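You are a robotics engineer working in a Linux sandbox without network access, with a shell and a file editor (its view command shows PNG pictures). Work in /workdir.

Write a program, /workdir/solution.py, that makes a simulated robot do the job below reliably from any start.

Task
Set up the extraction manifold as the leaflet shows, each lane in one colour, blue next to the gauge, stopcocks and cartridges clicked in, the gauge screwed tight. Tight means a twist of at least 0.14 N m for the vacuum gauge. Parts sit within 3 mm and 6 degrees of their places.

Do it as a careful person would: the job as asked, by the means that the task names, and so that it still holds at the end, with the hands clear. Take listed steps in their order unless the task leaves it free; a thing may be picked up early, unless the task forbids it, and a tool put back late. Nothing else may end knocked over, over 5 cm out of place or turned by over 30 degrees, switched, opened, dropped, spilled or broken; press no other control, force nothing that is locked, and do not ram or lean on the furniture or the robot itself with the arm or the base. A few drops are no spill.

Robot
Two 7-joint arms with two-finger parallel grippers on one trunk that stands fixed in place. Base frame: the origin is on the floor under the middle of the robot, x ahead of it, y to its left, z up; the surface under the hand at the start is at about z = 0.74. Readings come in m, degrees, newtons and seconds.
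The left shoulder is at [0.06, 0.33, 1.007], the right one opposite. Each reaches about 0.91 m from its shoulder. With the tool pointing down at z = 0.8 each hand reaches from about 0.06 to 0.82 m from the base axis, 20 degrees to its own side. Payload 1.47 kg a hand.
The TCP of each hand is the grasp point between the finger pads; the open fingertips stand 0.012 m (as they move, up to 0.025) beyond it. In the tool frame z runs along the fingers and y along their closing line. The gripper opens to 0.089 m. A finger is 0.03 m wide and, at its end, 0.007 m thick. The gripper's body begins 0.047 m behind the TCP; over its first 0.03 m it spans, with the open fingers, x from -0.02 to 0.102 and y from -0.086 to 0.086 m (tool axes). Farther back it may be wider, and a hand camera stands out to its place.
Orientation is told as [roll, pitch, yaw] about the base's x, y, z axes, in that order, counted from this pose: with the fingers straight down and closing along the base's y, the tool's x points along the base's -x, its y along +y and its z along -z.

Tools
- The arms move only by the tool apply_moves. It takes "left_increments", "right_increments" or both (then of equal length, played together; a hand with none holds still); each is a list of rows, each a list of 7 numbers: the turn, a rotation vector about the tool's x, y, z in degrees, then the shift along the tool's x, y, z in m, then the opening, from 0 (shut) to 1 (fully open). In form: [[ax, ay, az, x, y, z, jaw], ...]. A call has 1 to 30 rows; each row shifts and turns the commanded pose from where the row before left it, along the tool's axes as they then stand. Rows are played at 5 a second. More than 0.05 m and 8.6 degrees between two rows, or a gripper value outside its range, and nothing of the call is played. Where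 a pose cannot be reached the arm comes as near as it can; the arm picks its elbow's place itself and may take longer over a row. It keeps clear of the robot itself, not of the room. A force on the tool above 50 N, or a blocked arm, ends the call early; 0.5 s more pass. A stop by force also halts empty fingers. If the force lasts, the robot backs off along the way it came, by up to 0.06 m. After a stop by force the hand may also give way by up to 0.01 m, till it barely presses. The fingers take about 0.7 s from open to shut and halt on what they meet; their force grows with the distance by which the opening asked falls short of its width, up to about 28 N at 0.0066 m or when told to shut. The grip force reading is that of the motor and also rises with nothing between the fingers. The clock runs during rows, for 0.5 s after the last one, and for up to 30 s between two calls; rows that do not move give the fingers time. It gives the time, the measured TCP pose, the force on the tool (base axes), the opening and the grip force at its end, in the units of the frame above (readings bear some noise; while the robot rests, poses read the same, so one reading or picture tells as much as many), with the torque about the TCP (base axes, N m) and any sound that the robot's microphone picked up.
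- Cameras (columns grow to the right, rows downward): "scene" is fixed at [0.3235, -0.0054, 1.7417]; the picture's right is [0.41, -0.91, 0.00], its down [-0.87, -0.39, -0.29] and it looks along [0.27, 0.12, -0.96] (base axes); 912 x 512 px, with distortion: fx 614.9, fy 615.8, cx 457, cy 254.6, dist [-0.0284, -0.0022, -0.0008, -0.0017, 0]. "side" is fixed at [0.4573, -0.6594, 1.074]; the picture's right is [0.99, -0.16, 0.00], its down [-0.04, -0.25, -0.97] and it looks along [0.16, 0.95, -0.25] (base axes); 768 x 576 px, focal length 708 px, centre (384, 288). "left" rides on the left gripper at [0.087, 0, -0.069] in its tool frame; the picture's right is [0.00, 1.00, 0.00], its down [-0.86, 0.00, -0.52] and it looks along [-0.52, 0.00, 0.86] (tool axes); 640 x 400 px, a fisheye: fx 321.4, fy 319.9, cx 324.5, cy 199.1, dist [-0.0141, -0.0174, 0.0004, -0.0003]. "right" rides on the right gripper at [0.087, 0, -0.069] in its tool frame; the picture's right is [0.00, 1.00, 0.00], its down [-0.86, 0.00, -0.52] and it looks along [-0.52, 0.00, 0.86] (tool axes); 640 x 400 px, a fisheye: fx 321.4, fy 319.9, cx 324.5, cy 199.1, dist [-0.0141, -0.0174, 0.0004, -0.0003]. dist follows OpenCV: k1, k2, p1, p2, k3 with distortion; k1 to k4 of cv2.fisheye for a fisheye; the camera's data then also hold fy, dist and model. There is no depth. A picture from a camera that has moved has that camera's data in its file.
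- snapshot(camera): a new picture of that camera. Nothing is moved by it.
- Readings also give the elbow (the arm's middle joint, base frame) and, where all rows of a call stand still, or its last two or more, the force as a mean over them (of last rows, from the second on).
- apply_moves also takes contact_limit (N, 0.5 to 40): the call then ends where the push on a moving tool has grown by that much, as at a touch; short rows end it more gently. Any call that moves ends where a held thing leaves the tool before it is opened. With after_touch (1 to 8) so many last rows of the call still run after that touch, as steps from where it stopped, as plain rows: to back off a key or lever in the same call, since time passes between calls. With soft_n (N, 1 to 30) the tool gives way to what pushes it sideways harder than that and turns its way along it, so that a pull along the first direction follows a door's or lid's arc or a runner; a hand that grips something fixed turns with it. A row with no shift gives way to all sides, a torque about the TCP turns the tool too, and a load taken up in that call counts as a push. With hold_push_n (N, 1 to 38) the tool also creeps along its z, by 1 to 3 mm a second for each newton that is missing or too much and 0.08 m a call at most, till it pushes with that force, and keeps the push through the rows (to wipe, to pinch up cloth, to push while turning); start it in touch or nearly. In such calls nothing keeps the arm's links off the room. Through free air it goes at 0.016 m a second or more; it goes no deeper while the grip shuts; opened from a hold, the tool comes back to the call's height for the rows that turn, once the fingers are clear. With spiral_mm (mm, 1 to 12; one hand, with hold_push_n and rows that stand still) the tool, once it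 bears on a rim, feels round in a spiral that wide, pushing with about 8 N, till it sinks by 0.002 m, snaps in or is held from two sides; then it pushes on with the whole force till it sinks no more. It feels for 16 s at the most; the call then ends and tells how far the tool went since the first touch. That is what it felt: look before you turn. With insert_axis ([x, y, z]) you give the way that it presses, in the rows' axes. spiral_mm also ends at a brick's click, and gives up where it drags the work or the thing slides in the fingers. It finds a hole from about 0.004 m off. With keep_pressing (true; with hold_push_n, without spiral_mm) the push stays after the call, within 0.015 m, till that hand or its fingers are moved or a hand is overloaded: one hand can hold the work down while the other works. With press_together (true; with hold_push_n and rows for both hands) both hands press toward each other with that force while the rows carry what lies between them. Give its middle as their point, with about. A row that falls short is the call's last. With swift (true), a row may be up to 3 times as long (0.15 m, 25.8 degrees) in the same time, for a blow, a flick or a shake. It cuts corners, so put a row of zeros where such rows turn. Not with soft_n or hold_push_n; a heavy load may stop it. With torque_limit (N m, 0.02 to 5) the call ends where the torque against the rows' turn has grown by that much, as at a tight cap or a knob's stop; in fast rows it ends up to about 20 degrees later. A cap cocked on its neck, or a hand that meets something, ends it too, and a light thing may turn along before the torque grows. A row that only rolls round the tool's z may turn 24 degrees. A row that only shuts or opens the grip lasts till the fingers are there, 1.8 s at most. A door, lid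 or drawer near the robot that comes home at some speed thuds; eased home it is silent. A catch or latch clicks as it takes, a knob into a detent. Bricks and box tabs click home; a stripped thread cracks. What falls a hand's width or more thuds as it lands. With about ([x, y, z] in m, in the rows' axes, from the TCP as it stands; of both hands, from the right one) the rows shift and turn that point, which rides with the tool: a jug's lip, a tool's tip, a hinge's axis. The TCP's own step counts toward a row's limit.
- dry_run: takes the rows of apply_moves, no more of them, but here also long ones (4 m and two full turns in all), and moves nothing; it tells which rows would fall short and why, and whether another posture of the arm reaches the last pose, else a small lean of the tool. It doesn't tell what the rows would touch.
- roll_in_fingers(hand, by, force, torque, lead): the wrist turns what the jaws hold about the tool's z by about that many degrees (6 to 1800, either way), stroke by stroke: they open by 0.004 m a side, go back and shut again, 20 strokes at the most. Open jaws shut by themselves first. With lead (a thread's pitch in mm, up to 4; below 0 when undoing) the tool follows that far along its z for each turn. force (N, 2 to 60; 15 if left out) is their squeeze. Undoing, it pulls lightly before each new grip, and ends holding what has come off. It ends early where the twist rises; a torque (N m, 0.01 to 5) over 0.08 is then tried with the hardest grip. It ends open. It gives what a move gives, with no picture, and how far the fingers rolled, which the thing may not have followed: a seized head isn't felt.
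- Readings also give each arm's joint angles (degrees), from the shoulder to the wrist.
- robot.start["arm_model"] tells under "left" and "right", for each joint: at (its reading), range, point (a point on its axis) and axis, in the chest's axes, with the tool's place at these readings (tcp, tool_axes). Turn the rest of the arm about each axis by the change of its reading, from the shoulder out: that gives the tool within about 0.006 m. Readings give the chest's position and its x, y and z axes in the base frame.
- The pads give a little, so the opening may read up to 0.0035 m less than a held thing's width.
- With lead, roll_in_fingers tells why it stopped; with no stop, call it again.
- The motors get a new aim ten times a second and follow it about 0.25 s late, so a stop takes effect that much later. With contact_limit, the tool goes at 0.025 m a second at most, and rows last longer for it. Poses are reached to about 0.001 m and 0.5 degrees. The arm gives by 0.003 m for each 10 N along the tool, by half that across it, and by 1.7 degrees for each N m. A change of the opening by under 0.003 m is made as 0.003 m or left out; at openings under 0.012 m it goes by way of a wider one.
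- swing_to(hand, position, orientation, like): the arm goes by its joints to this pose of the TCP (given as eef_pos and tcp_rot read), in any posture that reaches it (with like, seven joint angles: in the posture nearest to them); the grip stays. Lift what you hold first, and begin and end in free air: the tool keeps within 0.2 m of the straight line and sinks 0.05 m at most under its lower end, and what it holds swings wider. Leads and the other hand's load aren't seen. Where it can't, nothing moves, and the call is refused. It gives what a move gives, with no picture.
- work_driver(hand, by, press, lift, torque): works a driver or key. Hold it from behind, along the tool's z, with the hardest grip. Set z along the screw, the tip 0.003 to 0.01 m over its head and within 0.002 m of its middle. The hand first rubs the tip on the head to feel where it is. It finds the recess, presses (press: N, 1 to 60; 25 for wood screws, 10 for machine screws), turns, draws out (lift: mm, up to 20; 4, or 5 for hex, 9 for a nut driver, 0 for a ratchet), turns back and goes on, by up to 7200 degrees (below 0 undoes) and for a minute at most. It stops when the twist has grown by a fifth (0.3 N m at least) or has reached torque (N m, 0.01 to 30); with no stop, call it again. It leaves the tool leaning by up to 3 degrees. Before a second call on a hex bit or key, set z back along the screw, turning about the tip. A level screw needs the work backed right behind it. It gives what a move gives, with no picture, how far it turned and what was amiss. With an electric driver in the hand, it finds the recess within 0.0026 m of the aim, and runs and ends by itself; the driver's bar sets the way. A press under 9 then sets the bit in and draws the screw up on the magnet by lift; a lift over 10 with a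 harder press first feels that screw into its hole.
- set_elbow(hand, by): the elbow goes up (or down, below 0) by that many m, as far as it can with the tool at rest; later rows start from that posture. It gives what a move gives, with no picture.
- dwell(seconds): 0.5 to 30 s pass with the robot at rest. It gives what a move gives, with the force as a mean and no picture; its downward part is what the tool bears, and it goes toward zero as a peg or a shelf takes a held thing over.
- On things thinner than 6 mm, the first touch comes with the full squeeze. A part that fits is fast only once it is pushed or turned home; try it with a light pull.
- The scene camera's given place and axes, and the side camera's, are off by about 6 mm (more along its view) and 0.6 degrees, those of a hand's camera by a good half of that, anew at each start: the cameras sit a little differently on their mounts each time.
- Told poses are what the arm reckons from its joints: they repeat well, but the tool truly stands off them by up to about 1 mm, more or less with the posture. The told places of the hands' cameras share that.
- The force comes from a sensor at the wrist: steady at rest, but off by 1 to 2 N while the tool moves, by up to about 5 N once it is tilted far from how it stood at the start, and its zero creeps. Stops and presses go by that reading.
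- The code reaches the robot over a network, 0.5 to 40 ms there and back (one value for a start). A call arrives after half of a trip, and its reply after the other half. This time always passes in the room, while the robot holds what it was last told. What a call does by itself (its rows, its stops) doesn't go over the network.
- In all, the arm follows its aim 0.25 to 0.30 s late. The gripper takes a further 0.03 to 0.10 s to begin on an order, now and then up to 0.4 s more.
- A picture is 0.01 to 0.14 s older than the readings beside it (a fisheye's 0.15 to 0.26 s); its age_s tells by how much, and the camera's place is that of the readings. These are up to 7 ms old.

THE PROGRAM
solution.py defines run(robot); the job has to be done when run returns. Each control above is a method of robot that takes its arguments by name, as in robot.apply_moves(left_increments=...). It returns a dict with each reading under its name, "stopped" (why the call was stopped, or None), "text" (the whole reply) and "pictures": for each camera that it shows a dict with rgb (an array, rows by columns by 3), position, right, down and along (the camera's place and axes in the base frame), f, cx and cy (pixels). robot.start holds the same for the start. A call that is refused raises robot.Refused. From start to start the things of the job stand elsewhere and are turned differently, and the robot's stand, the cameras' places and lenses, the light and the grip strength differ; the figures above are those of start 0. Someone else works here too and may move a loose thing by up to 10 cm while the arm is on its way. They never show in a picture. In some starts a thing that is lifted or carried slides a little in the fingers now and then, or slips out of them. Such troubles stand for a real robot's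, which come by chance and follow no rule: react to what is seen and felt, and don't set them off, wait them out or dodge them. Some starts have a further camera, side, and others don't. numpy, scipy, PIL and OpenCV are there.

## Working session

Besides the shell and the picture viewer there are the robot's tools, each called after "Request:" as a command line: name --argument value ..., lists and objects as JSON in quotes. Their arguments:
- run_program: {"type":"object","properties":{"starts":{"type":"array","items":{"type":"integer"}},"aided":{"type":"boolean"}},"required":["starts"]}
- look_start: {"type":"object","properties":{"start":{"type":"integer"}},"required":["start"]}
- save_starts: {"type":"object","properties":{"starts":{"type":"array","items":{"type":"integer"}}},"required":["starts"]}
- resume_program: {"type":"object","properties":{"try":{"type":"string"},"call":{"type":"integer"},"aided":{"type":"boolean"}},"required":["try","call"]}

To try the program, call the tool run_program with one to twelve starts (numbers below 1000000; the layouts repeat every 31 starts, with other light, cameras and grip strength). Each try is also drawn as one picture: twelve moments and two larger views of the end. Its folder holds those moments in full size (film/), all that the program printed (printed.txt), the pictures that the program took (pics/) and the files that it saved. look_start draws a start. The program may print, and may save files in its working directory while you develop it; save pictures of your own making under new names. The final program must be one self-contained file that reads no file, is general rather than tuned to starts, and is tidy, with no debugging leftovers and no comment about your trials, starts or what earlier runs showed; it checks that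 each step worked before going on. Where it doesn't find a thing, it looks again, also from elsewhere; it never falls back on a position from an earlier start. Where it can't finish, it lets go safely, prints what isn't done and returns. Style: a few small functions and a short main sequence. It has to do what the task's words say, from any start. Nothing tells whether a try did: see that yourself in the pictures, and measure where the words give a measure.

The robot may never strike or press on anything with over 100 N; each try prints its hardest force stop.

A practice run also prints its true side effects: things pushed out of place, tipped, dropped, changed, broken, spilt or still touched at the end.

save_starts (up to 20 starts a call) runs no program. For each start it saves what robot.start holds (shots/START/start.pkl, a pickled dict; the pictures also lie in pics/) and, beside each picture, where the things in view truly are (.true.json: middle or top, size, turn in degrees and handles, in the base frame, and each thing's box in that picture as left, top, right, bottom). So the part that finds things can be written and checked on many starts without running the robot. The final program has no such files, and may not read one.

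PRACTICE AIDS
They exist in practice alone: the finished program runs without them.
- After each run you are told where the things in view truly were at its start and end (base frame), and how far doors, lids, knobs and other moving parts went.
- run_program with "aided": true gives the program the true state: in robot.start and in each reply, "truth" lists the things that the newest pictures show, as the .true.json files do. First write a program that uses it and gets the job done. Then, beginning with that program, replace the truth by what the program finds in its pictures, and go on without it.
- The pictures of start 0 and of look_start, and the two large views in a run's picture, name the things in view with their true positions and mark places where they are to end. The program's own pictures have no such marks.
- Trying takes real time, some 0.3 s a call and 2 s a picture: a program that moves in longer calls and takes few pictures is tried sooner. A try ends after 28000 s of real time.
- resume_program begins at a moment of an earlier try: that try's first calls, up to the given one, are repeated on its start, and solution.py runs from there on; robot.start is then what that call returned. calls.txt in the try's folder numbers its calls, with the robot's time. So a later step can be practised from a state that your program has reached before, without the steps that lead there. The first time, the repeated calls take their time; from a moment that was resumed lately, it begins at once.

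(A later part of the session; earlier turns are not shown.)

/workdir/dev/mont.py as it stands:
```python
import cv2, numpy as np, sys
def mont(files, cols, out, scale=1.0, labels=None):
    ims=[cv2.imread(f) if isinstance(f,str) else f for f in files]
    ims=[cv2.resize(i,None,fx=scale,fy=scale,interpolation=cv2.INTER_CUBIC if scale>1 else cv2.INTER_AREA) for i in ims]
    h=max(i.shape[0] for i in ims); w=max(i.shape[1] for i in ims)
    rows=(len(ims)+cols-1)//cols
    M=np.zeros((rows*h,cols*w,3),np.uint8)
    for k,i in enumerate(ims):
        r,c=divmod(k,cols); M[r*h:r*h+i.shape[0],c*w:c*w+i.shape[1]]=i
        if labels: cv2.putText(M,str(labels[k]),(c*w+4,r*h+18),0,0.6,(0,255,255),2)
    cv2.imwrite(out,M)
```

View /workdir/view/a.png

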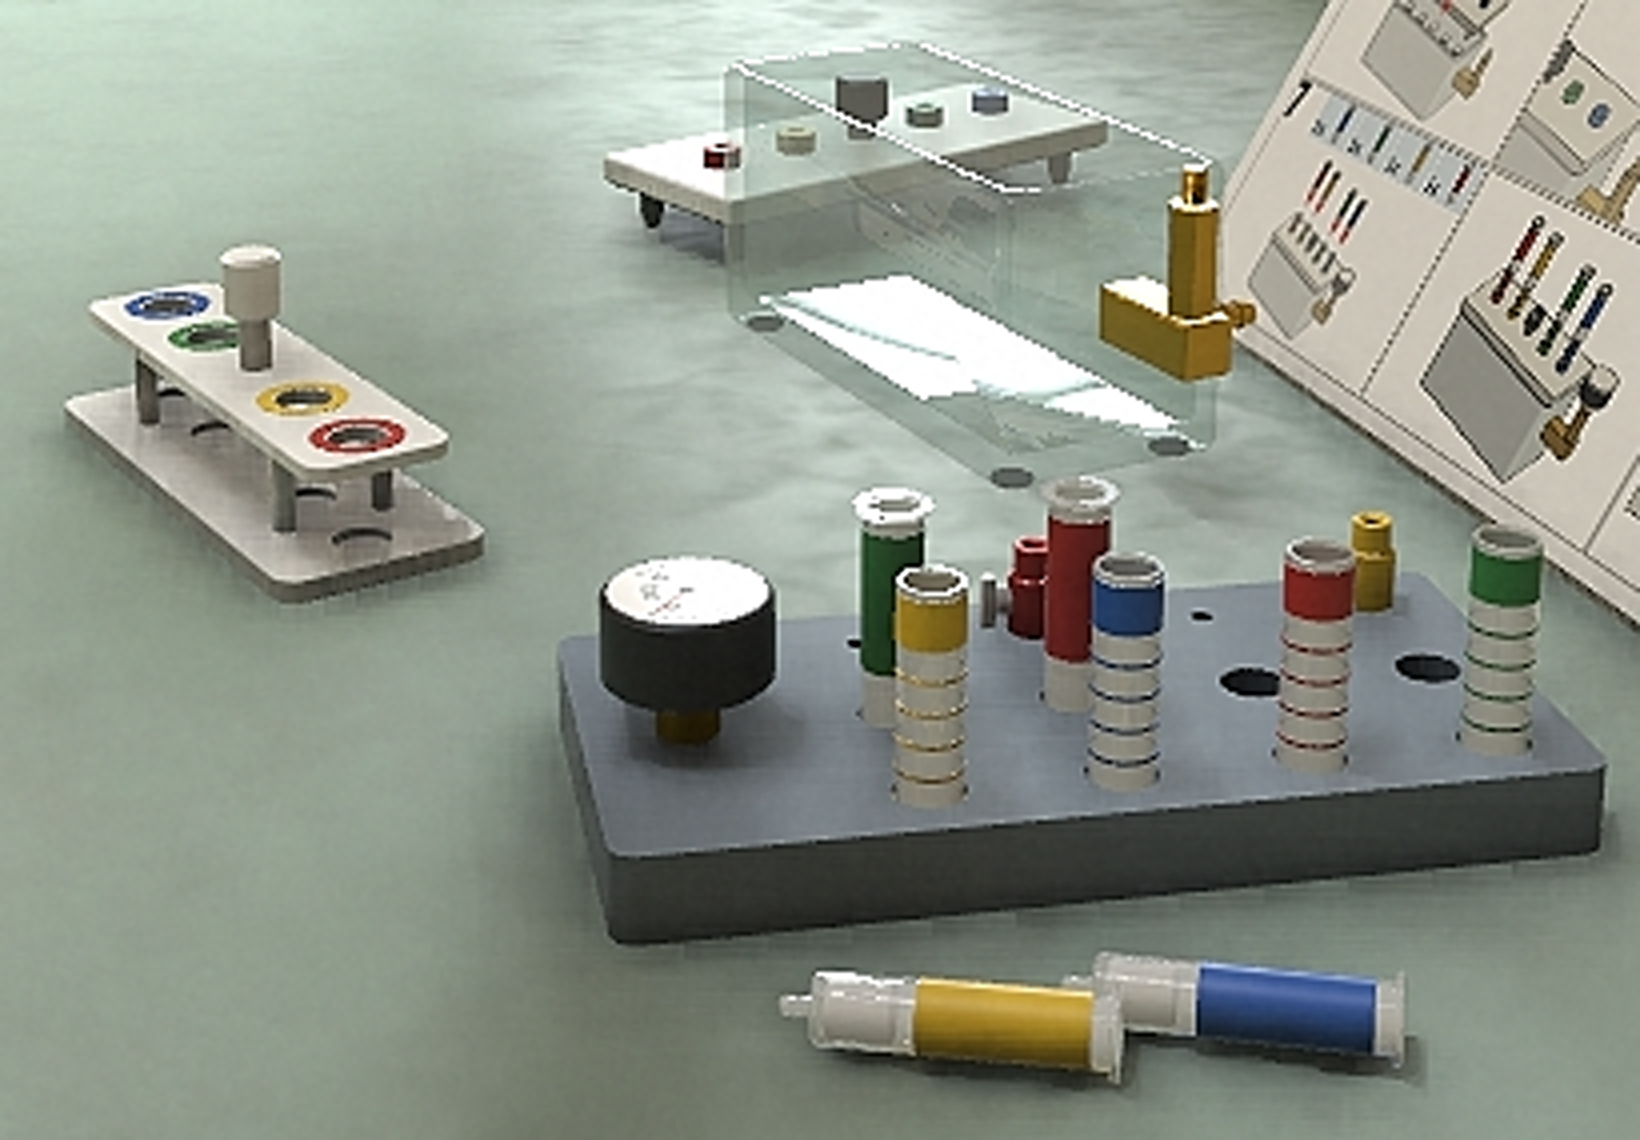

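```bash
cd /workdir; cat > dev/base0.py <<'E'
import numpy as np, cv2, pickle, time
from scipy.spatial.transform import Rotation as Rot
R0 = np.diag([-1.0, 1.0, -1.0])
def rpy(r, p, y): return Rot.from_euler('xyz', [r, p, y], degrees=True).as_matrix() @ R0
def unit(v): v=np.asarray(v,float); return v/np.linalg.norm(v)
class Arm:
    def __init__(s, robot, name):
        s.robot, s.name = robot, name; s.last = robot.start; s.jaw = min(1,s.last[name+'_grip_width']/0.089); s.n=0
    @property
    def p(s): return np.array(s.last[s.name+'_eef_pos'])
    @property
    def R(s): return rpy(*s.last[s.name+'_tcp_rot'])
    def rows(s, rows, **kw):
        for i in range(0,len(rows),30):
            s.last = s.robot.apply_moves(**{s.name+'_increments': [[float(x) for x in r] for r in rows[i:i+30]]}, **kw)
            if s.last['stopped']: print('STOPPED', s.last['stopped']); break
        return s.last
    def goto(s, p, R=None, jaw=None, step=0.04, turn=8, still=0, **kw):
        R = s.R if R is None else R
        if jaw is not None: s.jaw = jaw
        p0, Rc = s.p, s.R
        w = Rot.from_matrix(Rc.T @ R).as_rotvec(degrees=True); d = np.asarray(p) - p0
        n = max(1, int(np.ceil(max(np.linalg.norm(d)/step, np.linalg.norm(w)/turn))))
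        rows = []
        for i in range(n):
            rows.append([*(w/n), *(Rc.T @ d / n), s.jaw]); Rc = Rc @ Rot.from_rotvec(w/n, degrees=True).as_matrix()
        rows += [[0]*6+[s.jaw]]*still
        r = s.rows(rows, **kw)
        print(s.name,'err mm', np.round((s.p-p)*1000,1), 'deg', np.round(Rot.from_matrix(s.R.T@R).as_rotvec(degrees=True),2), 'F', r[s.name+'_ft_force'], 'q', r[s.name+'_joint angles'], 't', r['clock'], list(r['pictures']))
        return r
    def snap(s, tag, cam=None):
        r = s.robot.snapshot(camera=cam or s.name)
        pickle.dump(r, open(f'snap_{tag}.pkl','wb'))
        return r
def truth(r): return {t['name']:t for t in r['truth']}
E
cat > dev/e1.py <<'E'
def run(robot):
    print(robot.start.keys(), [a for a in dir(robot) if not a.startswith('_')])
    print(type(robot.start['truth']))
    T = truth(robot.start)
    L, R = Arm(robot,'left'), Arm(robot,'right')
    t=time.time()
    r=R.goto([0.60,-0.05,0.92], rpy(0,0,0)); print(time.time()-t); print(r['text']); print(r.keys())
    t=time.time(); r=R.snap('a'); print(time.time()-t); print(r['text']); print(r.keys())
    R.goto([0.60,-0.05,0.92], rpy(0,0,0))
    R.goto([0.60,-0.05,0.92], rpy(0,0,0),still=3)
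    R.goto([0.57,0.05,0.80], rpy(0,0,0),jaw=0.3,still=3); R.snap('b')
    R.goto([0.57,0.05,0.88], rpy(0,0,0),jaw=0.0,still=3); R.snap('c')
    R.goto([0.66,0.0,0.86], rpy(0,0,0),jaw=1,still=3); R.snap('d')
    R.goto([0.62,-0.15,0.86], rpy(0,0,0),jaw=1,still=3); R.snap('e')
    R.goto([0.62,-0.10,0.90], rpy(0,0,90),jaw=1,still=3); R.snap('f')
    R.goto([0.62,-0.10,0.90], rpy(0,0,0),jaw=1,still=3)
    R.goto([0.45,-0.30,1.0], rpy(0,0,0),jaw=1,still=3)
    L.goto([0.48,0.19,0.90], rpy(0,0,0),jaw=1,still=3); L.snap('g')
    L.goto([0.70,0.20,0.93], rpy(0,0,0),jaw=1,still=3); L.snap('h')
    L.goto([0.70,0.467,0.93], rpy(0,0,0),jaw=1,still=3); L.snap('i')
    L.goto([0.70,0.467,0.86], rpy(0,0,0),jaw=1,still=3); L.snap('j')
    L.snap('k','side');L.snap('l','scene')
E
cat dev/base0.py dev/e1.py > solution.py
```

```text
(no output)
```

Request:
run_program --starts '[0]' --aided true

```text
start 0: the program ran to its end; ended at 29 s after 26 calls; force stops 0; side effects: none; picture: runs/003_start0/film.png
truly, at the start (base frame, m): manifold tank middle [0.683, 0.221, 0.795], turned -73.0 degrees; tube rack middle [0.44, 0.191, 0.778], turned 114.0 degrees; manifold lid middle [0.688, 0.467, 0.768], turned 28.0 degrees; red collection tube middle [0.685, -0.082, 0.78], turned 90.0 degrees; yellow collection tube middle [0.593, -0.083, 0.78], turned 90.0 degrees; green collection tube middle [0.731, -0.082, 0.78], turned 90.0 degrees; blue collection tube middle [0.639, -0.083, 0.78], turned 90.0 degrees; red stopcock middle [0.635, -0.003, 0.77], turned -90.0 degrees; red cartridge middle [0.639, -0.043, 0.781], turned 90.0 degrees; yellow stopcock middle [0.727, -0.002, 0.77], turned -90.0 degrees; yellow cartridge middle [0.581, -0.154, 0.748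], turned 67.0 degrees; green stopcock middle [0.676, 0.032, 0.745], turned 114.0 degrees; green cartridge middle [0.593, -0.043, 0.781], turned 90.0 degrees; blue stopcock middle [0.553, 0.049, 0.745], turned 129.0 degrees; blue cartridge middle [0.64, -0.158, 0.748], turned -104.0 degrees; vacuum gauge middle [0.543, -0.044, 0.78], turned -90.0 degrees
truly, at the end (base frame, m): manifold tank middle [0.683, 0.221, 0.795], turned -73.0 degrees; tube rack middle [0.44, 0.191, 0.778], turned 114.0 degrees; manifold lid middle [0.688, 0.467, 0.768], turned 28.0 degrees; red collection tube middle [0.685, -0.082, 0.78], turned 90.0 degrees; yellow collection tube middle [0.593, -0.083, 0.78], turned 90.0 degrees; green collection tube middle [0.731, -0.082, 0.78], turned 90.0 degrees; blue collection tube middle [0.639, -0.083, 0.78], turned 90.0 degrees; red stopcock middle [0.635, -0.003, 0.77], turned -90.0 degrees; red cartridge middle [0.639, -0.043, 0.781], turned 90.0 degrees; yellow stopcock middle [0.727, -0.002, 0.77], turned -90.0 degrees; yellow cartridge middle [0.581, -0.154, 0.748], turned 67.0 degrees; green stopcock middle [0.676, 0.032, 0.745], turned 114.0 degrees; green cartridge middle [0.593, -0.043, 0.781], turned 90.0 degrees; blue stopcock middle [0.553, 0.049, 0.745], turned 129.0 degrees; blue cartridge middle [0.64, -0.158, 0.748], turned -104.0 degrees; vacuum gauge middle [0.543, -0.044, 0.78], turned -90.0 degrees
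6, 0.0]
right_grip_width: 0.0889
right_finger_force: 0.1
right_joint angles: [62.9, 39.0, -49.6, 83.8, 30.2, 71.3, -170.1]
right_elbow: [0.192, -0.1611, 1.2129]
right joints allow a turn about the tool's z of: [360.0, -10.0]
chest position: [-0.0, 0.0001, 1.0069]
chest axes: [[1.0, 0.0, -0.0001], [0.0, 1.0, 0.0], [0.0001, 0.0, 1.0]]
dict_keys(['stopped', 'text', 'clock', 'left_eef_pos', 'left_tcp_rot', 'left_ft_force', 'left_torque', 'left_grip_width', 'left_finger_force', 'left_joint angles', 'left_elbow', 'right_eef_pos', 'right_tcp_rot', 'right_ft_force', 'right_torque', 'right_grip_width', 'right_finger_force', 'right_joint angles', 'right_elbow', "right joints allow a turn about the tool's z of", 'chest position', 'chest axes', 'truth', 'pictures'])
1.9212620258331299
taken
dict_keys(['stopped', 'text', 'taken', 'truth', 'pictures'])
right err mm [-0.7  0.3 -0.1] deg [0.  0.1 0.1] F [0.3, 0.0, 0.0] q [63.1, 38.6, -49.5, 84.3, 30.1, 70.9, -170.1] t 2.5 []
right err mm [-0.6  0.1 -0.1] deg [0.  0.1 0.1] F [0.5, -0.2, 0.0] q [63.1, 38.6, -49.5, 84.3, 30.1, 70.9, -170.1] t 3.8 []
right err mm [0.5 0.4 0.3] deg [ 0.1  0.  -0.3] F [-0.2, 0.1, -0.1] q [66.1, 51.7, -42.2, 81.4, 37.1, 61.1, -163.0] t 5.8 []
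right err mm [0.3 0.2 0.2] deg [-0.  -0.3  0.2] F [0.0, -0.2, -0.1] q [66.5, 46.0, -45.0, 77.3, 32.9, 70.1, -161.0] t 7.3 []
right err mm [-0.3 -0.5  0.2] deg [-0.   0.3 -0.3] F [0.5, 0.6, 0.3] q [49.2, 56.8, -39.9, 58.4, 33.7, 74.7, -165.0] t 9.1 []
right err mm [ 0.8  0.5 -0.2] deg [0.  0.  0.3] F [0.1, 0.2, 0.1] q [44.8, 33.2, -33.1, 95.2, 20.7, 57.8, -175.4] t 11.1 []
right err mm [ -0.7 -19.  -15.8] deg [ 1.0e-01  3.0e-02 -3.7e+01] F [0.1, 0.0, -0.3] q [-29.0, 84.2, 102.5, 85.9, -84.8, 102.8, -174.8] t 14.0 []
right err mm [ 1.2 -2.1 -0.4] deg [ 0.1 -0.   0.2] F [-0.1, -0.1, -0.2] q [-25.8, 81.5, 102.0, 82.5, -82.9, 102.8, -121.8] t 17.3 []
right err mm [ 0.  -0.3  1.4] deg [ 0.1 -0.   0.2] F [0.0, 0.3, -0.3] q [-68.1, 85.1, 125.8, 120.6, -65.3, 117.2, -120.0] t 20.0 []
left err mm [ 0.2 -0.3 -0.4] deg [0. 0. 0.] F [-0.1, -0.4, -0.3] q [36.8, -0.2, -18.4, 128.9, -0.1, 51.3, -161.4] t 22.4 []
left err mm [-0.5 -0.2  0.9] deg [0. 0. 0.] F [0.1, -0.4, 0.0] q [23.1, 40.5, -18.6, 67.0, 12.4, 74.3, -174.6] t 24.7 []
left err mm [0.8 0.  0. ] deg [0.  0.  0.1] F [0.0, -0.1, -0.2] q [-39.8, 49.7, 50.1, 64.4, -36.4, 80.7, -175.2] t 27.2 []
left err mm [0.6 0.1 0.2] deg [0.  0.  0.1] F [0.0, -0.3, -0.2] q [-41.1, 52.7, 47.9, 71.4, -38.5, 71.8, -173.3] t 28.8 []
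```

```bash
cd /workdir; ls runs/003_start0 runs/003_start0/pics; head -c 2500 runs/003_start0/printed.txt; cat runs/003_start0/calls.txt | head -8; python3 -c "
import sys; sys.path.insert(0,'dev')
from mont import *
import pickle
ims=[]
for t in 'bcdeghij':
    d=pickle.load(open(f'runs/003_start0/snap_{t}.pkl','rb'))
    ims.append(list(d['pictures'].values())[0]['rgb'][...,::-1].copy())
mont(ims,2,'view/a.png',1.4,'bcdeghij')
print(d['truth'][0])
"
```

```text
runs/003_start0:
calls.txt
film
film.png
pics
printed.txt
snap_a.pkl
snap_b.pkl
snap_c.pkl
snap_d.pkl
snap_e.pkl
snap_f.pkl
snap_g.pkl
snap_h.pkl
snap_i.pkl
snap_j.pkl
snap_k.pkl
snap_l.pkl
solution.py

runs/003_start0/pics:
000_left.json
000_left.png
000_right.json
000_right.png
000_scene.json
000_scene.png
000_side.json
000_side.png
002_right.json
002_right.png
007_right.json
007_right.png
009_right.json
009_right.png
011_right.json
011_right.png
014_right.json
014_right.png
016_right.json
016_right.png
022_left.json
022_left.png
024_left.json
024_left.png
026_left.json
026_left.png
029_left.json
029_left.png
030_side.json
030_side.png
031_scene.json
031_scene.png
dict_keys(['stopped', 'text', 'clock', 'left_eef_pos', 'left_tcp_rot', 'left_ft_force', 'left_torque', 'left_grip_width', 'left_finger_force', 'left_joint angles', 'left_elbow', 'right_eef_pos', 'right_tcp_rot', 'right_ft_force', 'right_torque', 'right_grip_width', 'right_finger_force', 'right_joint angles', 'right_elbow', 'chest position', 'chest axes', 'truth', 'pictures', 'arm_model']) ['Refused', 'start']
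<class 'list'>
right err mm [ 0.7 -0.6  0.1] deg [-0.2  0.   0. ] F [0.6, -0.1, 0.2] q [62.9, 39.0, -49.6, 83.8, 30.2, 71.3, -170.1] t 1.8 []
1.9059264659881592
clock: 1.8
left_eef_pos: [0.399, 0.2343, 1.0885]
left_tcp_rot: [0.0, -0.1, 0.0]
left_ft_force: [0.2, -0.3, -0.2]
left_torque: [0.03, 0.03, -0.01]
left_grip_width: 0.0889
left_finger_force: 0.1
left_joint angles: [35.8, -25.4, -15.4, 120.5, -6.6, 84.1, -157.5]
left_elbow: [0.003, 0.3882, 1.293]
right_eef_pos: [0.6007, -0.0506, 0.9201]
right_tcp_rot: [-0.2, 0.0, 0.0]
right_ft_force: [0.6, -0.1, 0.2]
right_torque: [0.0, 0.06, 0.0]
right_grip_width: 0.0889
right_finger_force: 0.1
right_joint angles: [62.9, 39.0, -49.6, 83.8, 30.2, 71.3, -170.1]
right_elbow: [0.192, -0.1611, 1.2129]
right joints allow a turn about the tool's z of: [360.0, -10.0]
chest position: [-0.0, 0.0001, 1.0069]
chest axes: [[1.0, 0.0, -0.0001], [0.0, 1.0, 0.0], [0.0001, 0.0, 1.0]]
dict_keys(['stopped', 'text', 'clock', 'left_eef_pos', 'left_tcp_rot', 'left_ft_force', 'left_torque', 'left_grip_width', 'left_finger_force', 'left_joint angles', 'left_elbow', 'right_eef_pos', 'right_tcp_rot', 'right_ft_force', 'right_torque', 'right_grip_width', 'right_finger_force', 'right_joint angles', 'right_elbow', "right joints allow a turn about the tool's z of", 'chest position', 'chest axes', 'truth', 'pictures'])
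1.9212620258331299
taken
dict_keys(['stopped', 'text', 'taken', 'truth', 'pictures'])
right err mm [-0.7  0.3 -0.1] deg [0.  0.1 0.1] F [0.3, 0.0, 0.0] q [63.1, 38.6, -49.5, 84.3, 30.1, 70.9, -170.1] t 2.5 []
right err mm [-0.6  0.1 -0.1] deg [0.  0.1 0.1] F [0.5, -0.2, 0.0] q [63.1, 38.6, -49.5, 84.3, 30.1, 70.9, -170.1] t 3.8 []
right err mm [0.5 0.4 0.3] deg [ 0.1  0.  -0.3] F [-0.2, 0.1, -0.1] q [66.1, 51.7, -42.2, 81.4, 37.1, 61.1, -163.0] t 5.8 []
right err mm [0.3 0.2 0.2] deg [-0.  -0.3  0.2] F [0.0, -0.2, -0.1] q [66.5, 46.0, -45.0, 77.3, 32.9, 70.1, -161.0] t 7.3 []
right err mm [-0.3 -0.5  0.2] deg [-0.   0.3 -0.3] F [0.5, 0.6, 0.3] q [49.2, 56.8, -39.9, 58.4, 33.7, 74.7, -165.0] t 9.1 []
right err mm [ 0.8  0.5 -0.21 1.8 s apply_moves
2 1.8 s snapshot
3 2.5 s apply_moves
4 3.8 s apply_moves
5 5.8 s apply_moves
6 5.8 s snapshot
7 7.3 s apply_moves
8 7.3 s snapshot
{'name': 'manifold tank', 'centre': [0.683, 0.221, 0.795], 'size': [0.246, 0.084, 0.111], 'yaw': -73.0, 'tilt': 0, 'foot_top_z': [0.74, 0.851]}
```

View /workdir/view/a.png

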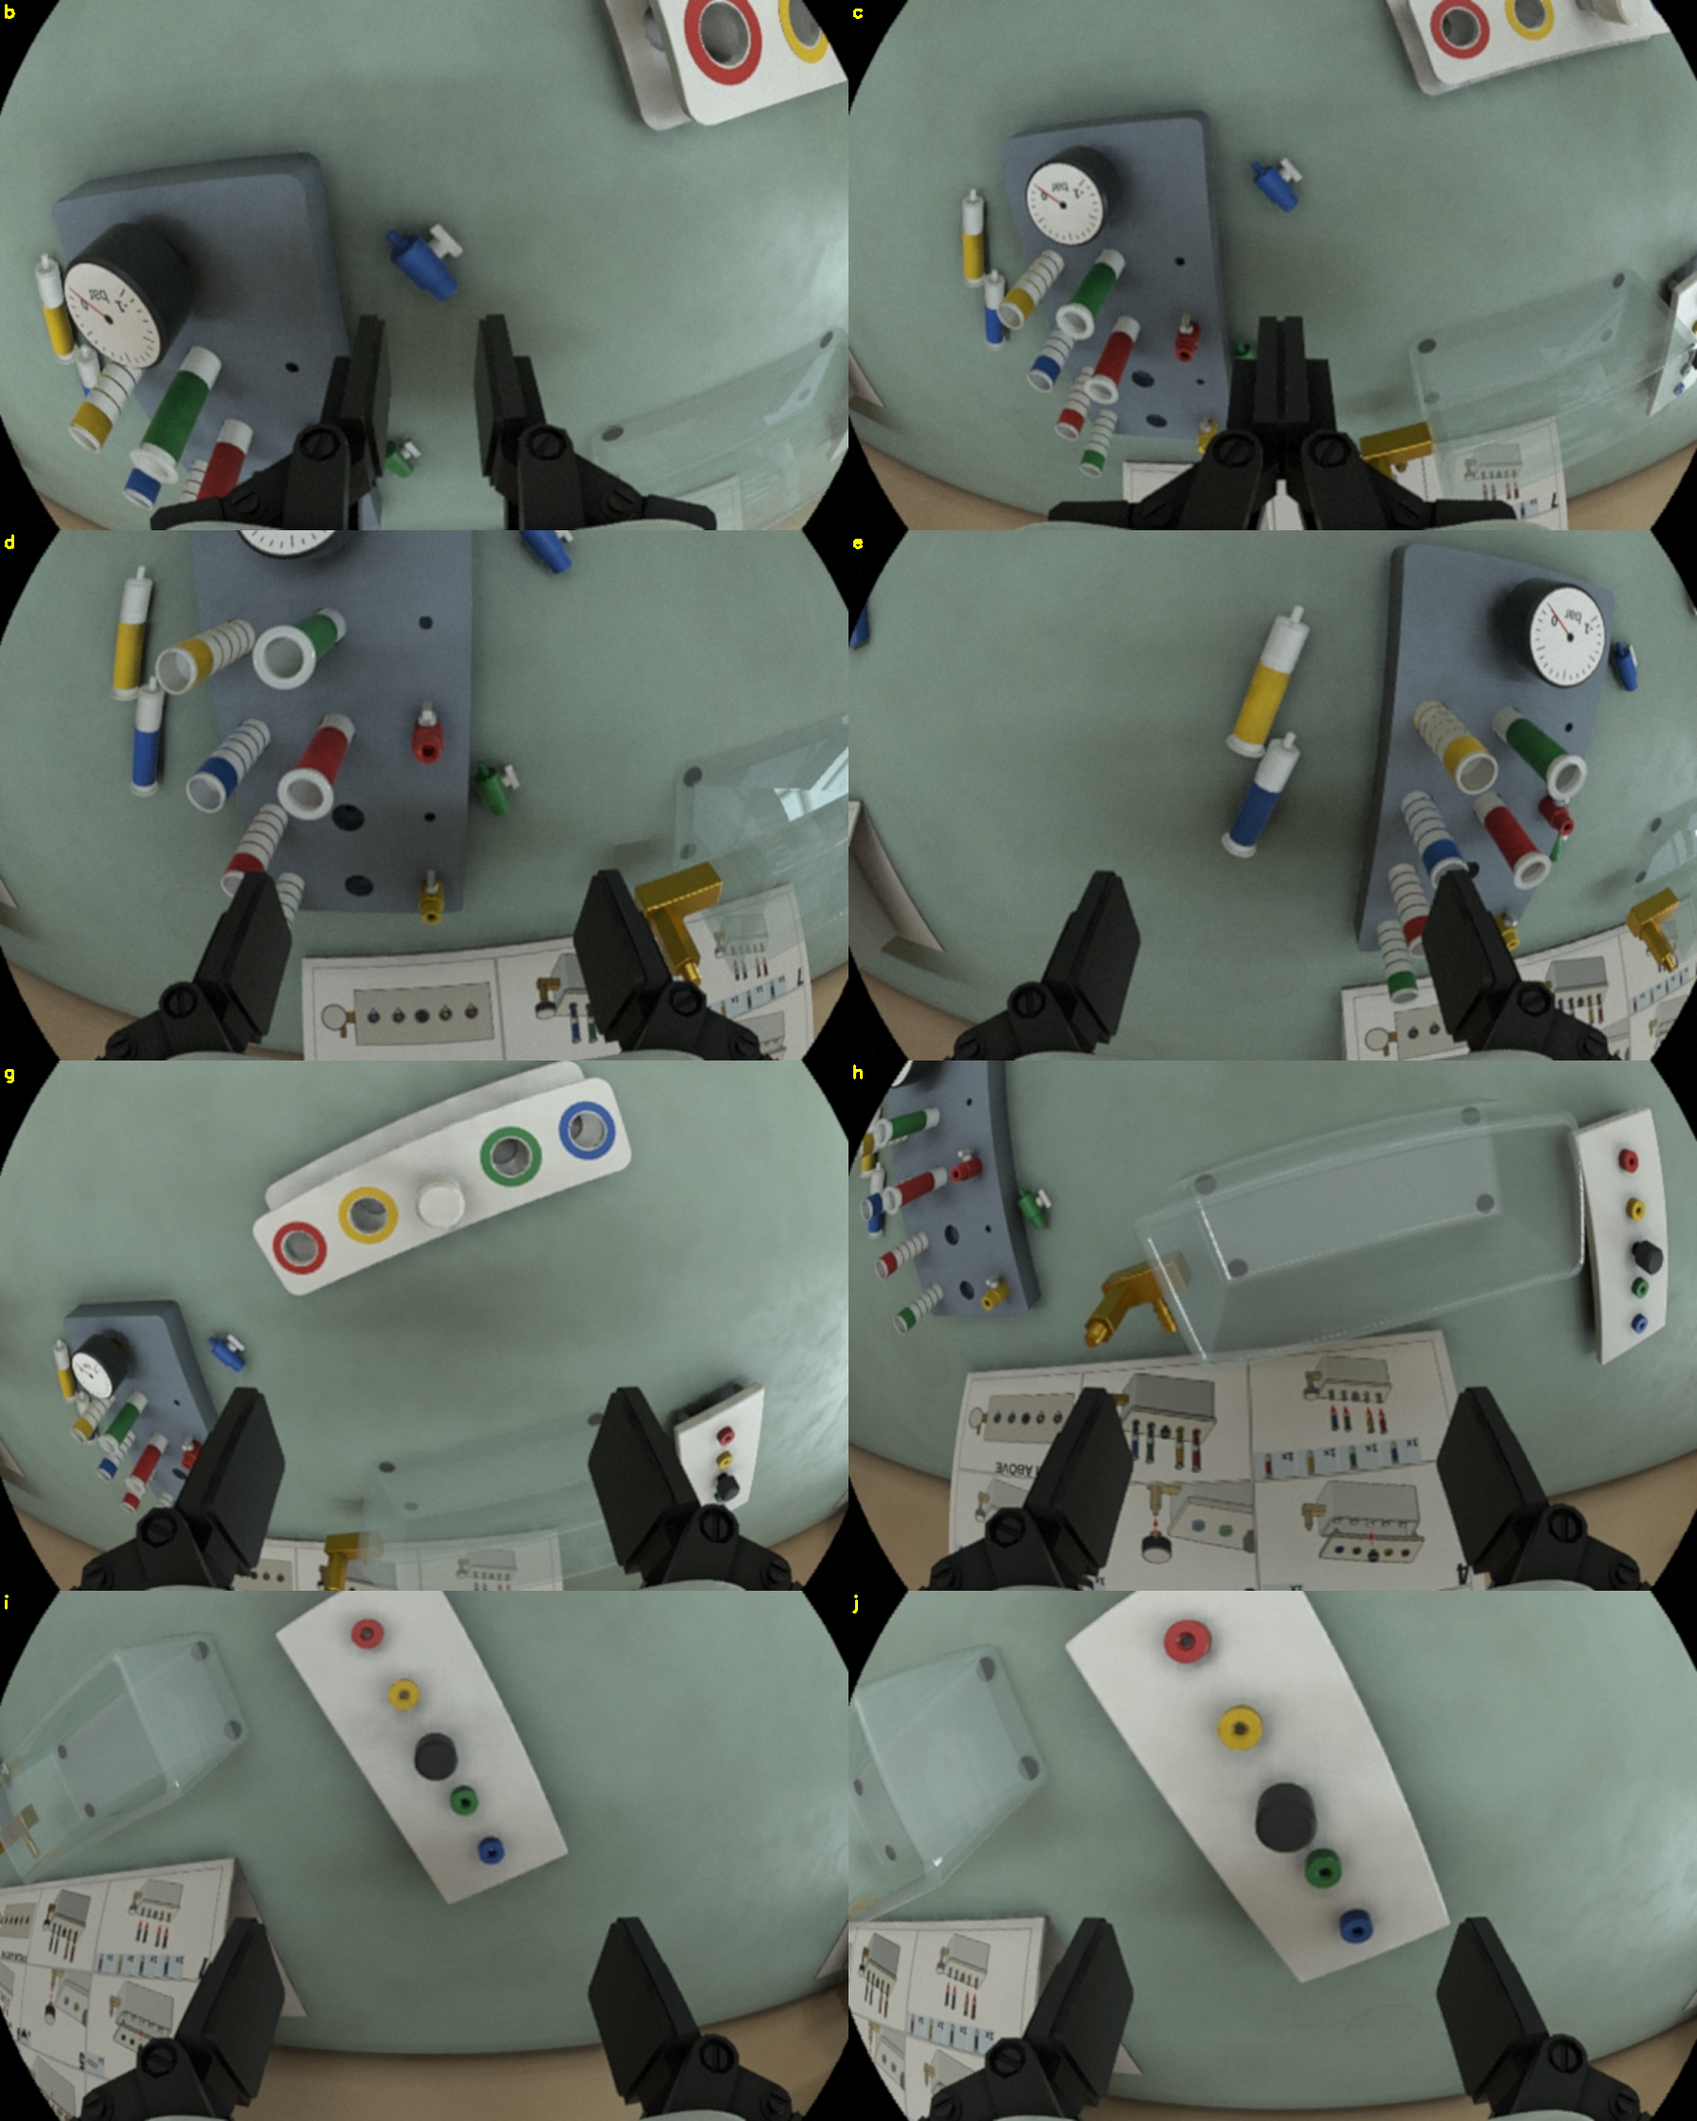

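```bash
cd /workdir; cat > dev/geo.py <<'E'
import numpy as np, cv2, pickle
from scipy.spatial.transform import Rotation as Rot
def project(pic, P):
    P=np.asarray(P,float); R=np.array([pic['right'],pic['down'],pic['along']],float)
    c=(P-np.array(pic['position']))@R.T
    x,y,z=c[...,0],c[...,1],c[...,2]; d=pic.get('dist',np.zeros(5)); fy=pic.get('fy',pic['f'])
    if pic.get('model')=='fisheye':
        r=np.hypot(x,y)+1e-12; t=np.arctan2(r,z); t2=t*t; s=t*(1+t2*(d[0]+t2*(d[1]+t2*(d[2]+t2*d[3]))))/r
        u,v=x*s,y*s
    else:
        x,y=x/z,y/z; r2=x*x+y*y; k=1+r2*(d[0]+r2*(d[1]+r2*d[4]))
        u=x*k+2*d[2]*x*y+d[3]*(r2+2*x*x); v=y*k+d[2]*(r2+2*y*y)+2*d[3]*x*y
    return np.stack([pic['f']*u+pic['cx'],fy*v+pic['cy']],-1)
def topview(pic,x0,x1,y0,y1,z,res):
    X,Y=np.meshgrid(np.arange(x1,x0,-res),np.arange(y1,y0,-res),indexing='ij')
    uv=project(pic,np.stack([X,Y,np.full_like(X,z)],-1)).astype(np.float32)
    return cv2.remap(pic['rgb'],uv[...,0],uv[...,1],cv2.INTER_CUBIC)
E
python3 -c "
import sys; sys.path.insert(0,'dev')
from mont import *; from geo import *
ims=[]
for s in [0,4,7,9,12,20,26,28,29]:
    d=pickle.load(open(f'shots/{s}/start.pkl','rb'))
    im=topview(d['pictures']['scene'],0.1,1.0,-0.6,0.6,0.74,0.002)[...,::-1].copy()
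    for x in np.arange(0.2,1.0,0.1): cv2.line(im,(0,int((1-x)/.002)),(15,int((1-x)/.002)),(0,0,255),1); cv2.putText(im,'%.1f'%x,(15,int((1-x)/.002)),0,0.4,(0,0,255))
    for y in np.arange(-0.5,0.6,0.1): cv2.line(im,(int((.6-y)/.002),0),(int((.6-y)/.002),15),(0,0,255),2 if abs(y)<.01 else 1)
    ims.append(im)
mont(ims,3,'view/a.png',1,[0,4,7,9,12,20,26,28,29])
"
```

```text
(no output)
```

View /workdir/view/a.png

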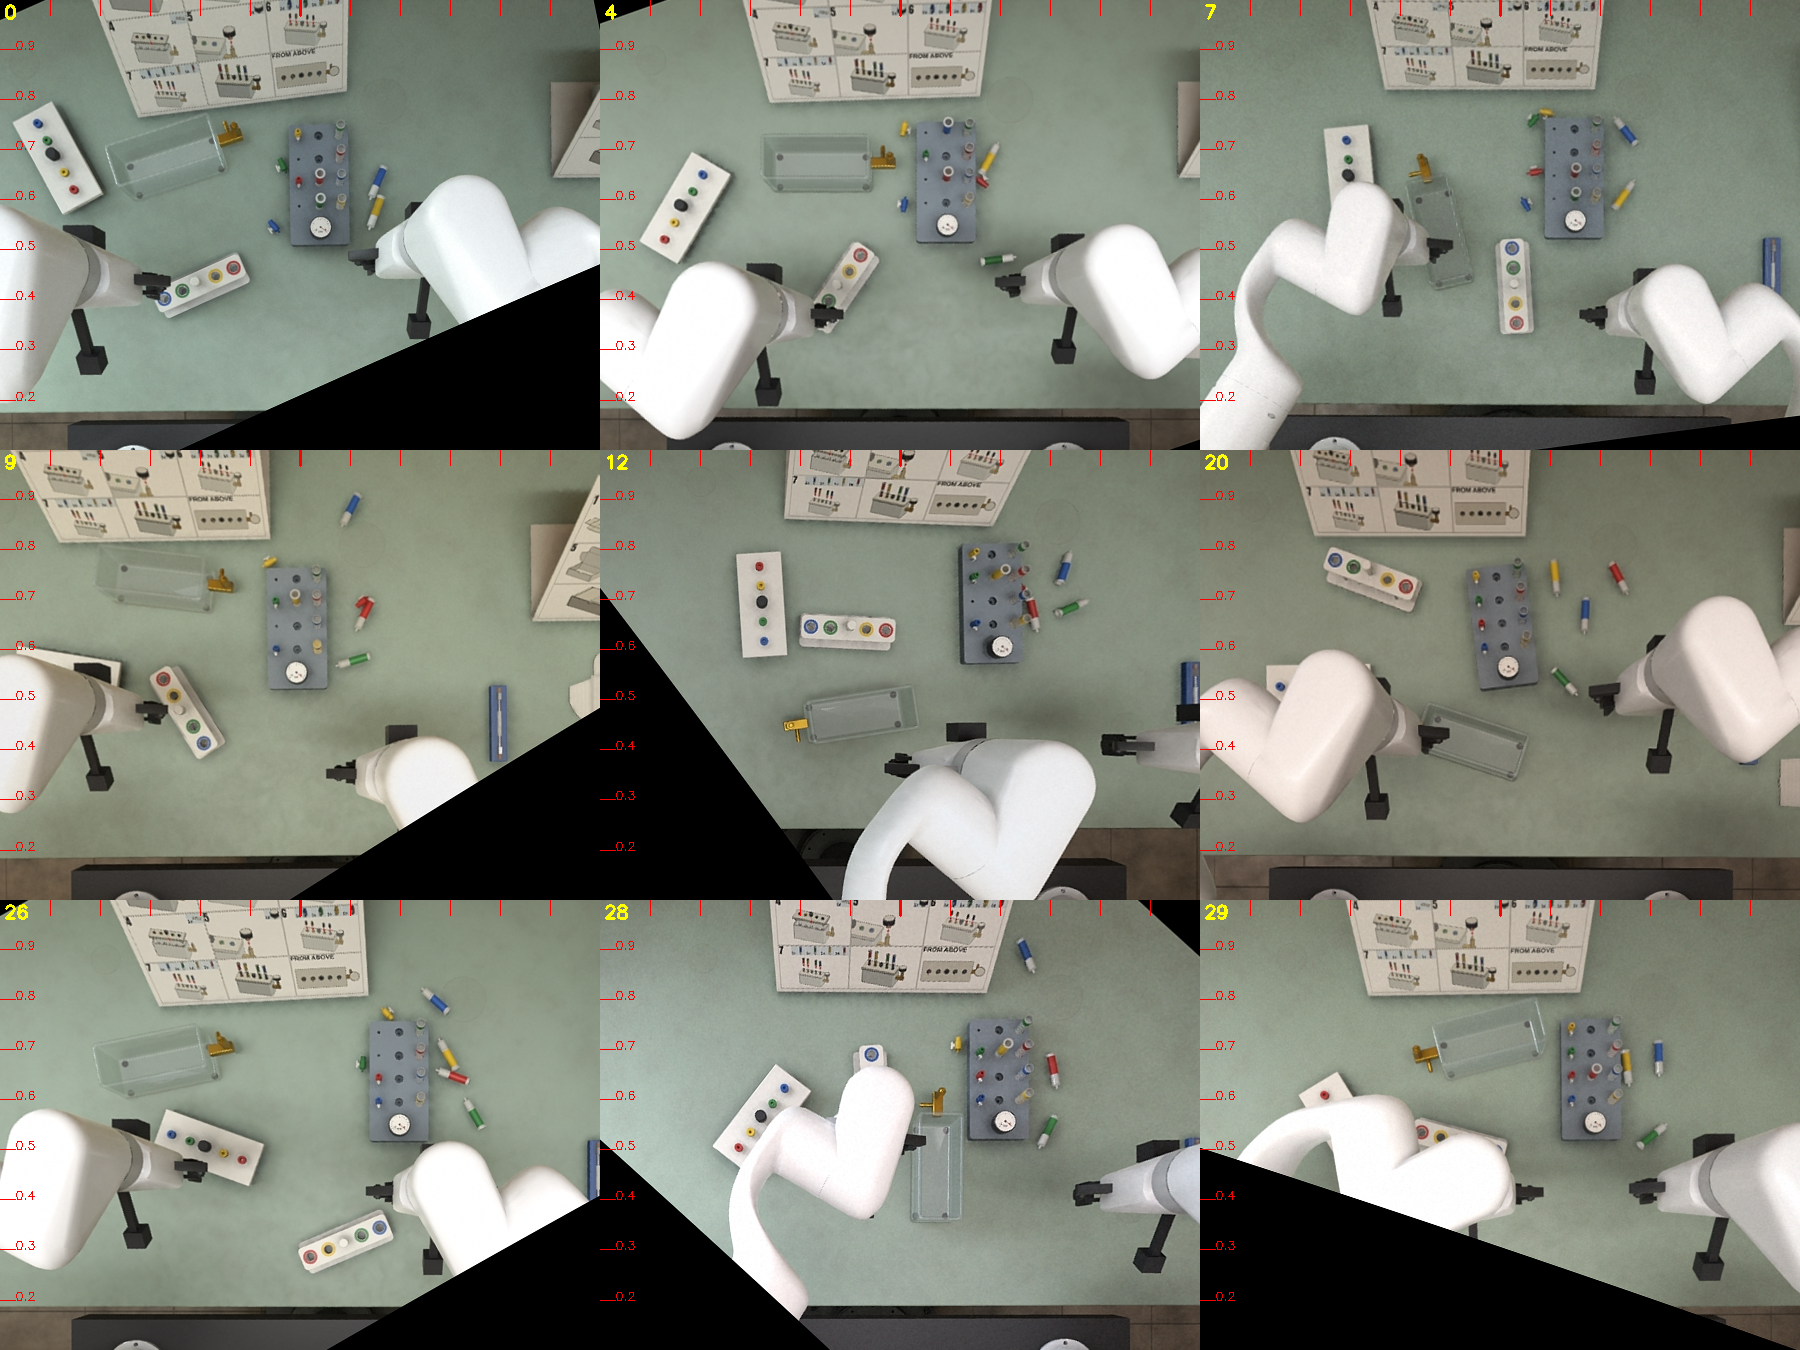

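```bash
cd /workdir; cat > dev/kin.py <<'E'
import numpy as np
from scipy.spatial.transform import Rotation as Rot
def rotvec(w):
    t=np.linalg.norm(w)
    if t<1e-12: return np.eye(3)
    k=w/t; K=np.array([[0,-k[2],k[1]],[k[2],0,-k[0]],[-k[1],k[0],0]])
    return np.eye(3)+np.sin(t)*K+(1-np.cos(t))*K@K
class Chain:
    def __init__(s,start,name):
        m=start['arm_model'][name]; s.at=np.radians(m['at']); s.lim=np.radians(m['range'])
        C=np.array(start['chest axes']).T; o=np.array(start['chest position'])
        s.pt=np.array(m['point'])@C.T+o; ax=np.array(m['axis'])@C.T; s.ax=ax/np.linalg.norm(ax,axis=1)[:,None]
        s.tcp=C@m['tcp']+o; s.R=Rot.from_matrix(C@np.array(m['tool_axes']).T).as_matrix()
    def fk(s,q):
        R=np.eye(3); t=np.zeros(3); P=[];A=[]
        for i in range(7):
            p=R@s.pt[i]+t; a=R@s.ax[i]; P.append(p);A.append(a)
            Q=rotvec(a*(q[i]-s.at[i])); R=Q@R; t=Q@(t-p)+p
        return R@s.tcp+t,R@s.R,np.array(P),np.array(A)
    def ik(s,p,R,q,it=60,ref=None):
        q=np.array(q,float)
        for _ in range(it):
            x,Q,P,A=s.fk(q)
            e=np.r_[p-x,0.3*Rot.from_matrix(R@Q.T).as_rotvec()]
            if np.linalg.norm(e)<2e-4: return q
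            J=np.vstack([np.cross(A,x-P).T,0.3*A.T])
            dq=J.T@np.linalg.solve(J@J.T+1e-4*np.eye(6),e)
            q=np.clip(q+dq*min(1,0.4/np.abs(dq).max()),s.lim[:,0]+0.05,s.lim[:,1]-0.05)
        return None
E
cat > dev/e2.py <<'E'
def run(robot):
    L, R = Arm(robot,'left'), Arm(robot,'right')
    R.goto([0.45,-0.25,0.88], rpy(0,0,0),still=5)
    def show(r,tag): print(tag,r['right_eef_pos'],r['right_tcp_rot'],r['right_ft_force'],r['right_grip_width'],r['clock'])
    R.snap('h_open','side')
    for k in range(2): show(R.rows([[0]*6+[1]]*3),'still')
    for k in range(8): show(R.rows([[0,0,0,0.0002,0,0,1]]),'x+0.2')
    for k in range(8): show(R.rows([[0,0,0,-0.0002,0,0,1]]),'x-0.2')
    for k in range(2): show(R.rows([[0]*6+[1]]*3),'still')
    for k in range(4): show(R.rows([[0,0,0,0,0.0005,0,1]]),'y+0.5')
    for k in range(4): show(R.rows([[0,0,0,0,-0.0005,0,1]]),'y-0.5')
    for k in range(4): show(R.rows([[0,0,0,0,0,0.0005,1]]),'z+0.5')
    for k in range(4): show(R.rows([[0,0,0,0,0,-0.0005,1]]),'z-0.5')
    R.goto([0.45,-0.25,0.88], rpy(0,0,-90),still=5); R.snap('h_open90','side')
    R.goto([0.45,-0.25,0.88], rpy(0,0,-90),jaw=0.3,still=5); R.snap('h_3_90','side')
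    R.goto([0.45,-0.25,0.88], rpy(0,0,-90),jaw=0,still=5); R.snap('h_0_90','side')
    for j in (0,0.15,0.3,0.5,0.75,1.0):
        R.goto([0.42,-0.25,0.78], rpy(0,0,-90),jaw=j,still=5)
        r=R.rows([[0,0,0,0,0,0.003,j]]*15,contact_limit=3); show(r,'touch %.2f'%j); 
        if j==0: print(r['text'])
        show(R.rows([[0]*6+[j]]*3),'still')
        show(R.rows([[0,0,0,0,0,-0.01,j]]+[[0]*6+[j]]*3),'up10')
    R.goto([0.40,-0.35,1.0], rpy(0,0,-90),jaw=1)
    L.goto([0.60,0.20,0.97], rpy(0,0,0),still=3)
    for k,(p,y) in enumerate([([0.69,0.2,0.93],0),([0.70,0.13,0.90],-20),([0.68,0.13,0.90],-70),([0.68,0.2,0.93],-100),([0.66,0.30,0.93],-140),([0.62,0.2,0.95],-180),([0.66,0.25,0.93],-250)]):
        L.goto(p,rpy(0,0,y),still=3); L.snap('t%d'%k)
    for k,(p,y) in enumerate([([0.44,0.19,0.90],-250),([0.44,0.19,0.86],-160),([0.44,0.19,0.88],-70),([0.44,0.19,0.86],-10)]):
        L.goto(p,rpy(0,0,y),still=3); L.snap('r%d'%k)
    L.goto([0.5,0.4,0.92],rpy(0,0,-10))
    for k,(p,y) in enumerate([([0.688,0.467,0.88],-20),([0.688,0.467,0.85],-90),([0.688,0.467,0.88],-180),([0.688,0.467,0.85],-250)]):
        L.goto(p,rpy(0,0,y),still=3); L.snap('l%d'%k)
E
cat dev/base0.py dev/e2.py > solution.py
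```

```text
(no output)
```

Request:
run_program --starts '[0]'

```text
start 0: the program ran to its end; ended at 118 s after 101 calls; force stops 0; side effects: none; picture: runs/004_start0/film.png
truly, at the start (base frame, m): manifold tank middle [0.683, 0.221, 0.795], turned -73.0 degrees; tube rack middle [0.44, 0.191, 0.778], turned 114.0 degrees; manifold lid middle [0.688, 0.467, 0.768], turned 28.0 degrees; red collection tube middle [0.685, -0.082, 0.78], turned 90.0 degrees; yellow collection tube middle [0.593, -0.083, 0.78], turned 90.0 degrees; green collection tube middle [0.731, -0.082, 0.78], turned 90.0 degrees; blue collection tube middle [0.639, -0.083, 0.78], turned 90.0 degrees; red stopcock middle [0.635, -0.003, 0.77], turned -90.0 degrees; red cartridge middle [0.639, -0.043, 0.781], turned 90.0 degrees; yellow stopcock middle [0.727, -0.002, 0.77], turned -90.0 degrees; yellow cartridge middle [0.581, -0.154, 0.748], turned 67.0 degrees; green stopcock middle [0.676, 0.032, 0.745], turned 114.0 degrees; green cartridge middle [0.593, -0.043, 0.781], turned 90.0 degrees; blue stopcock middle [0.553, 0.049, 0.745], turned 129.0 degrees; blue cartridge middle [0.64, -0.158, 0.748], turned -104.0 degrees; vacuum gauge middle [0.543, -0.044, 0.78], turned -90.0 degrees
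truly, at the end (base frame, m): manifold tank middle [0.683, 0.221, 0.795], turned -73.0 degrees; tube rack middle [0.44, 0.191, 0.778], turned 114.0 degrees; manifold lid middle [0.688, 0.467, 0.768], turned 28.0 degrees; red collection tube middle [0.685, -0.082, 0.78], turned 90.0 degrees; yellow collection tube middle [0.593, -0.083, 0.78], turned 90.0 degrees; green collection tube middle [0.731, -0.082, 0.78], turned 90.0 degrees; blue collection tube middle [0.639, -0.083, 0.78], turned 90.0 degrees; red stopcock middle [0.635, -0.003, 0.77], turned -90.0 degrees; red cartridge middle [0.639, -0.043, 0.781], turned 90.0 degrees; yellow stopcock middle [0.727, -0.002, 0.77], turned -90.0 degrees; yellow cartridge middle [0.581, -0.154, 0.748], turned 67.0 degrees; green stopcock middle [0.676, 0.032, 0.745], turned 114.0 degrees; green cartridge middle [0.593, -0.043, 0.781], turned 90.0 degrees; blue stopcock middle [0.553, 0.049, 0.745], turned 129.0 degrees; blue cartridge middle [0.64, -0.158, 0.748], turned -104.0 degrees; vacuum gauge middle [0.543, -0.044, 0.78], turned -90.0 degrees
2501, 0.7528] [-0.1, 0.0, -89.8] [-0.2, 0.0, 0.9] 0.0889 74.2
up10 [0.4204, -0.2502, 0.7621] [-0.1, 0.1, -89.8] [0.2, 0.0, 0.1] 0.0889 75.6
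right err mm [0.1 0.5 0.9] deg [-0.1 -0.1  0.2] F [0.3, 0.3, -0.1] q [48.0, -37.1, -41.2, 135.3, -24.1, 75.6, -70.8] t 77.6 []
left err mm [ 0.3  0.2 -0.4] deg [0.  0.  0.1] F [0.0, -0.2, -0.3] q [31.5, 17.3, -20.9, 95.7, 6.5, 68.2, -170.8] t 80.0 []
left err mm [-0.1 -0.8 -0.4] deg [0.  0.  0.1] F [-0.2, -0.2, -0.1] q [23.6, 38.0, -18.0, 71.2, 11.5, 72.5, -174.2] t 81.7 []
left err mm [-0.1  0.1  0.5] deg [-0.1  0.2 -0.1] F [0.1, -0.2, -0.2] q [5.0, 46.5, 21.4, 62.7, -16.0, 73.2, -175.4] t 83.4 []
left err mm [11.  -0.4  0.3] deg [ 0.1  -0.03 29.2 ] F [0.0, -0.1, -0.2] q [-17.4, 80.5, 99.8, 61.7, -86.2, 103.2, -175.3] t 85.5 []
left err mm [ 11.1 -68.2 -29.5] deg [-4.00e-02  1.40e-01  5.92e+01] F [0.2, -0.2, -0.3] q [-17.3, 83.0, 104.1, 62.0, -90.3, 105.6, -175.3] t 87.0 []
left err mm [  31.2 -167.9  -30. ] deg [ 0.   0.  99.2] F [0.0, -0.1, -0.3] q [-17.3, 83.0, 103.9, 62.0, -90.3, 105.6, -175.3] t 87.8 []
left err mm [ 71.2 -68.  -49.9] deg [  0.    0.  139.2] F [0.0, -0.1, -0.4] q [-17.3, 83.0, 103.9, 62.0, -90.3, 105.6, -175.3] t 88.5 []
left err mm [0.2 0.2 0. ] deg [ 0.2 -0.   0.1] F [-0.1, -0.3, -0.3] q [-37.8, 82.7, 108.0, 79.2, -85.7, 109.0, -26.5] t 93.4 []
left err mm [-0.5 -0.3 -0.6] deg [-0.3  0.   0. ] F [0.1, -0.3, -0.2] q [-57.0, 91.5, 113.0, 129.5, -76.4, 108.6, 4.4] t 95.8 []
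left err mm [0.2 0.3 0.1] deg [-0.2  0.   0. ] F [0.0, -0.3, -0.1] q [-60.8, 86.9, 105.2, 132.2, -77.3, 99.3, 92.8] t 99.3 []
left err mm [-0.1  0.3  0.6] deg [-0.1  0.   0.1] F [-0.2, -0.2, -0.2] q [-67.9, 60.2, 101.6, 132.8, -60.3, 77.9, 174.9] t 102.8 []
left err mm [1.  1.9 3.4] deg [ -0.78  -0.2  -13.8 ] F [-0.1, -0.3, -0.2] q [-154.1, 3.2, 173.8, 139.1, 0.6, 44.3, 175.4] t 105.0 []
left err mm [-1.   0.   0.7] deg [-0.3  0.1 -0.2] F [-0.2, -0.1, -0.2] q [-145.4, 2.2, 136.5, 126.8, -1.4, 54.8, 161.8] t 106.7 []
left err mm [0.2 1.1 0.1] deg [ 0.2 -0.   0.1] F [-0.1, -0.3, -0.3] q [-163.9, -46.9, 136.2, 75.2, 32.3, 70.3, 131.0] t 109.0 []
left err mm [-0.1  0.6  0.2] deg [-0.1 -0.1  0. ] F [-0.1, -0.2, -0.1] q [-163.6, -48.9, 136.6, 77.1, 34.1, 67.2, 59.9] t 112.0 []
left err mm [0.  0.  0.3] deg [-0.1 -0.3  0.4] F [0.0, -0.1, -0.2] q [-162.8, -47.3, 134.5, 75.6, 33.8, 70.5, -29.4] t 115.5 []
left err mm [-0.3  0.2  0.4] deg [ 0.2  0.  -0.2] F [-0.2, -0.4, -0.4] q [-163.4, -49.3, 136.0, 76.9, 34.7, 67.7, -100.6] t 118.4 []
```

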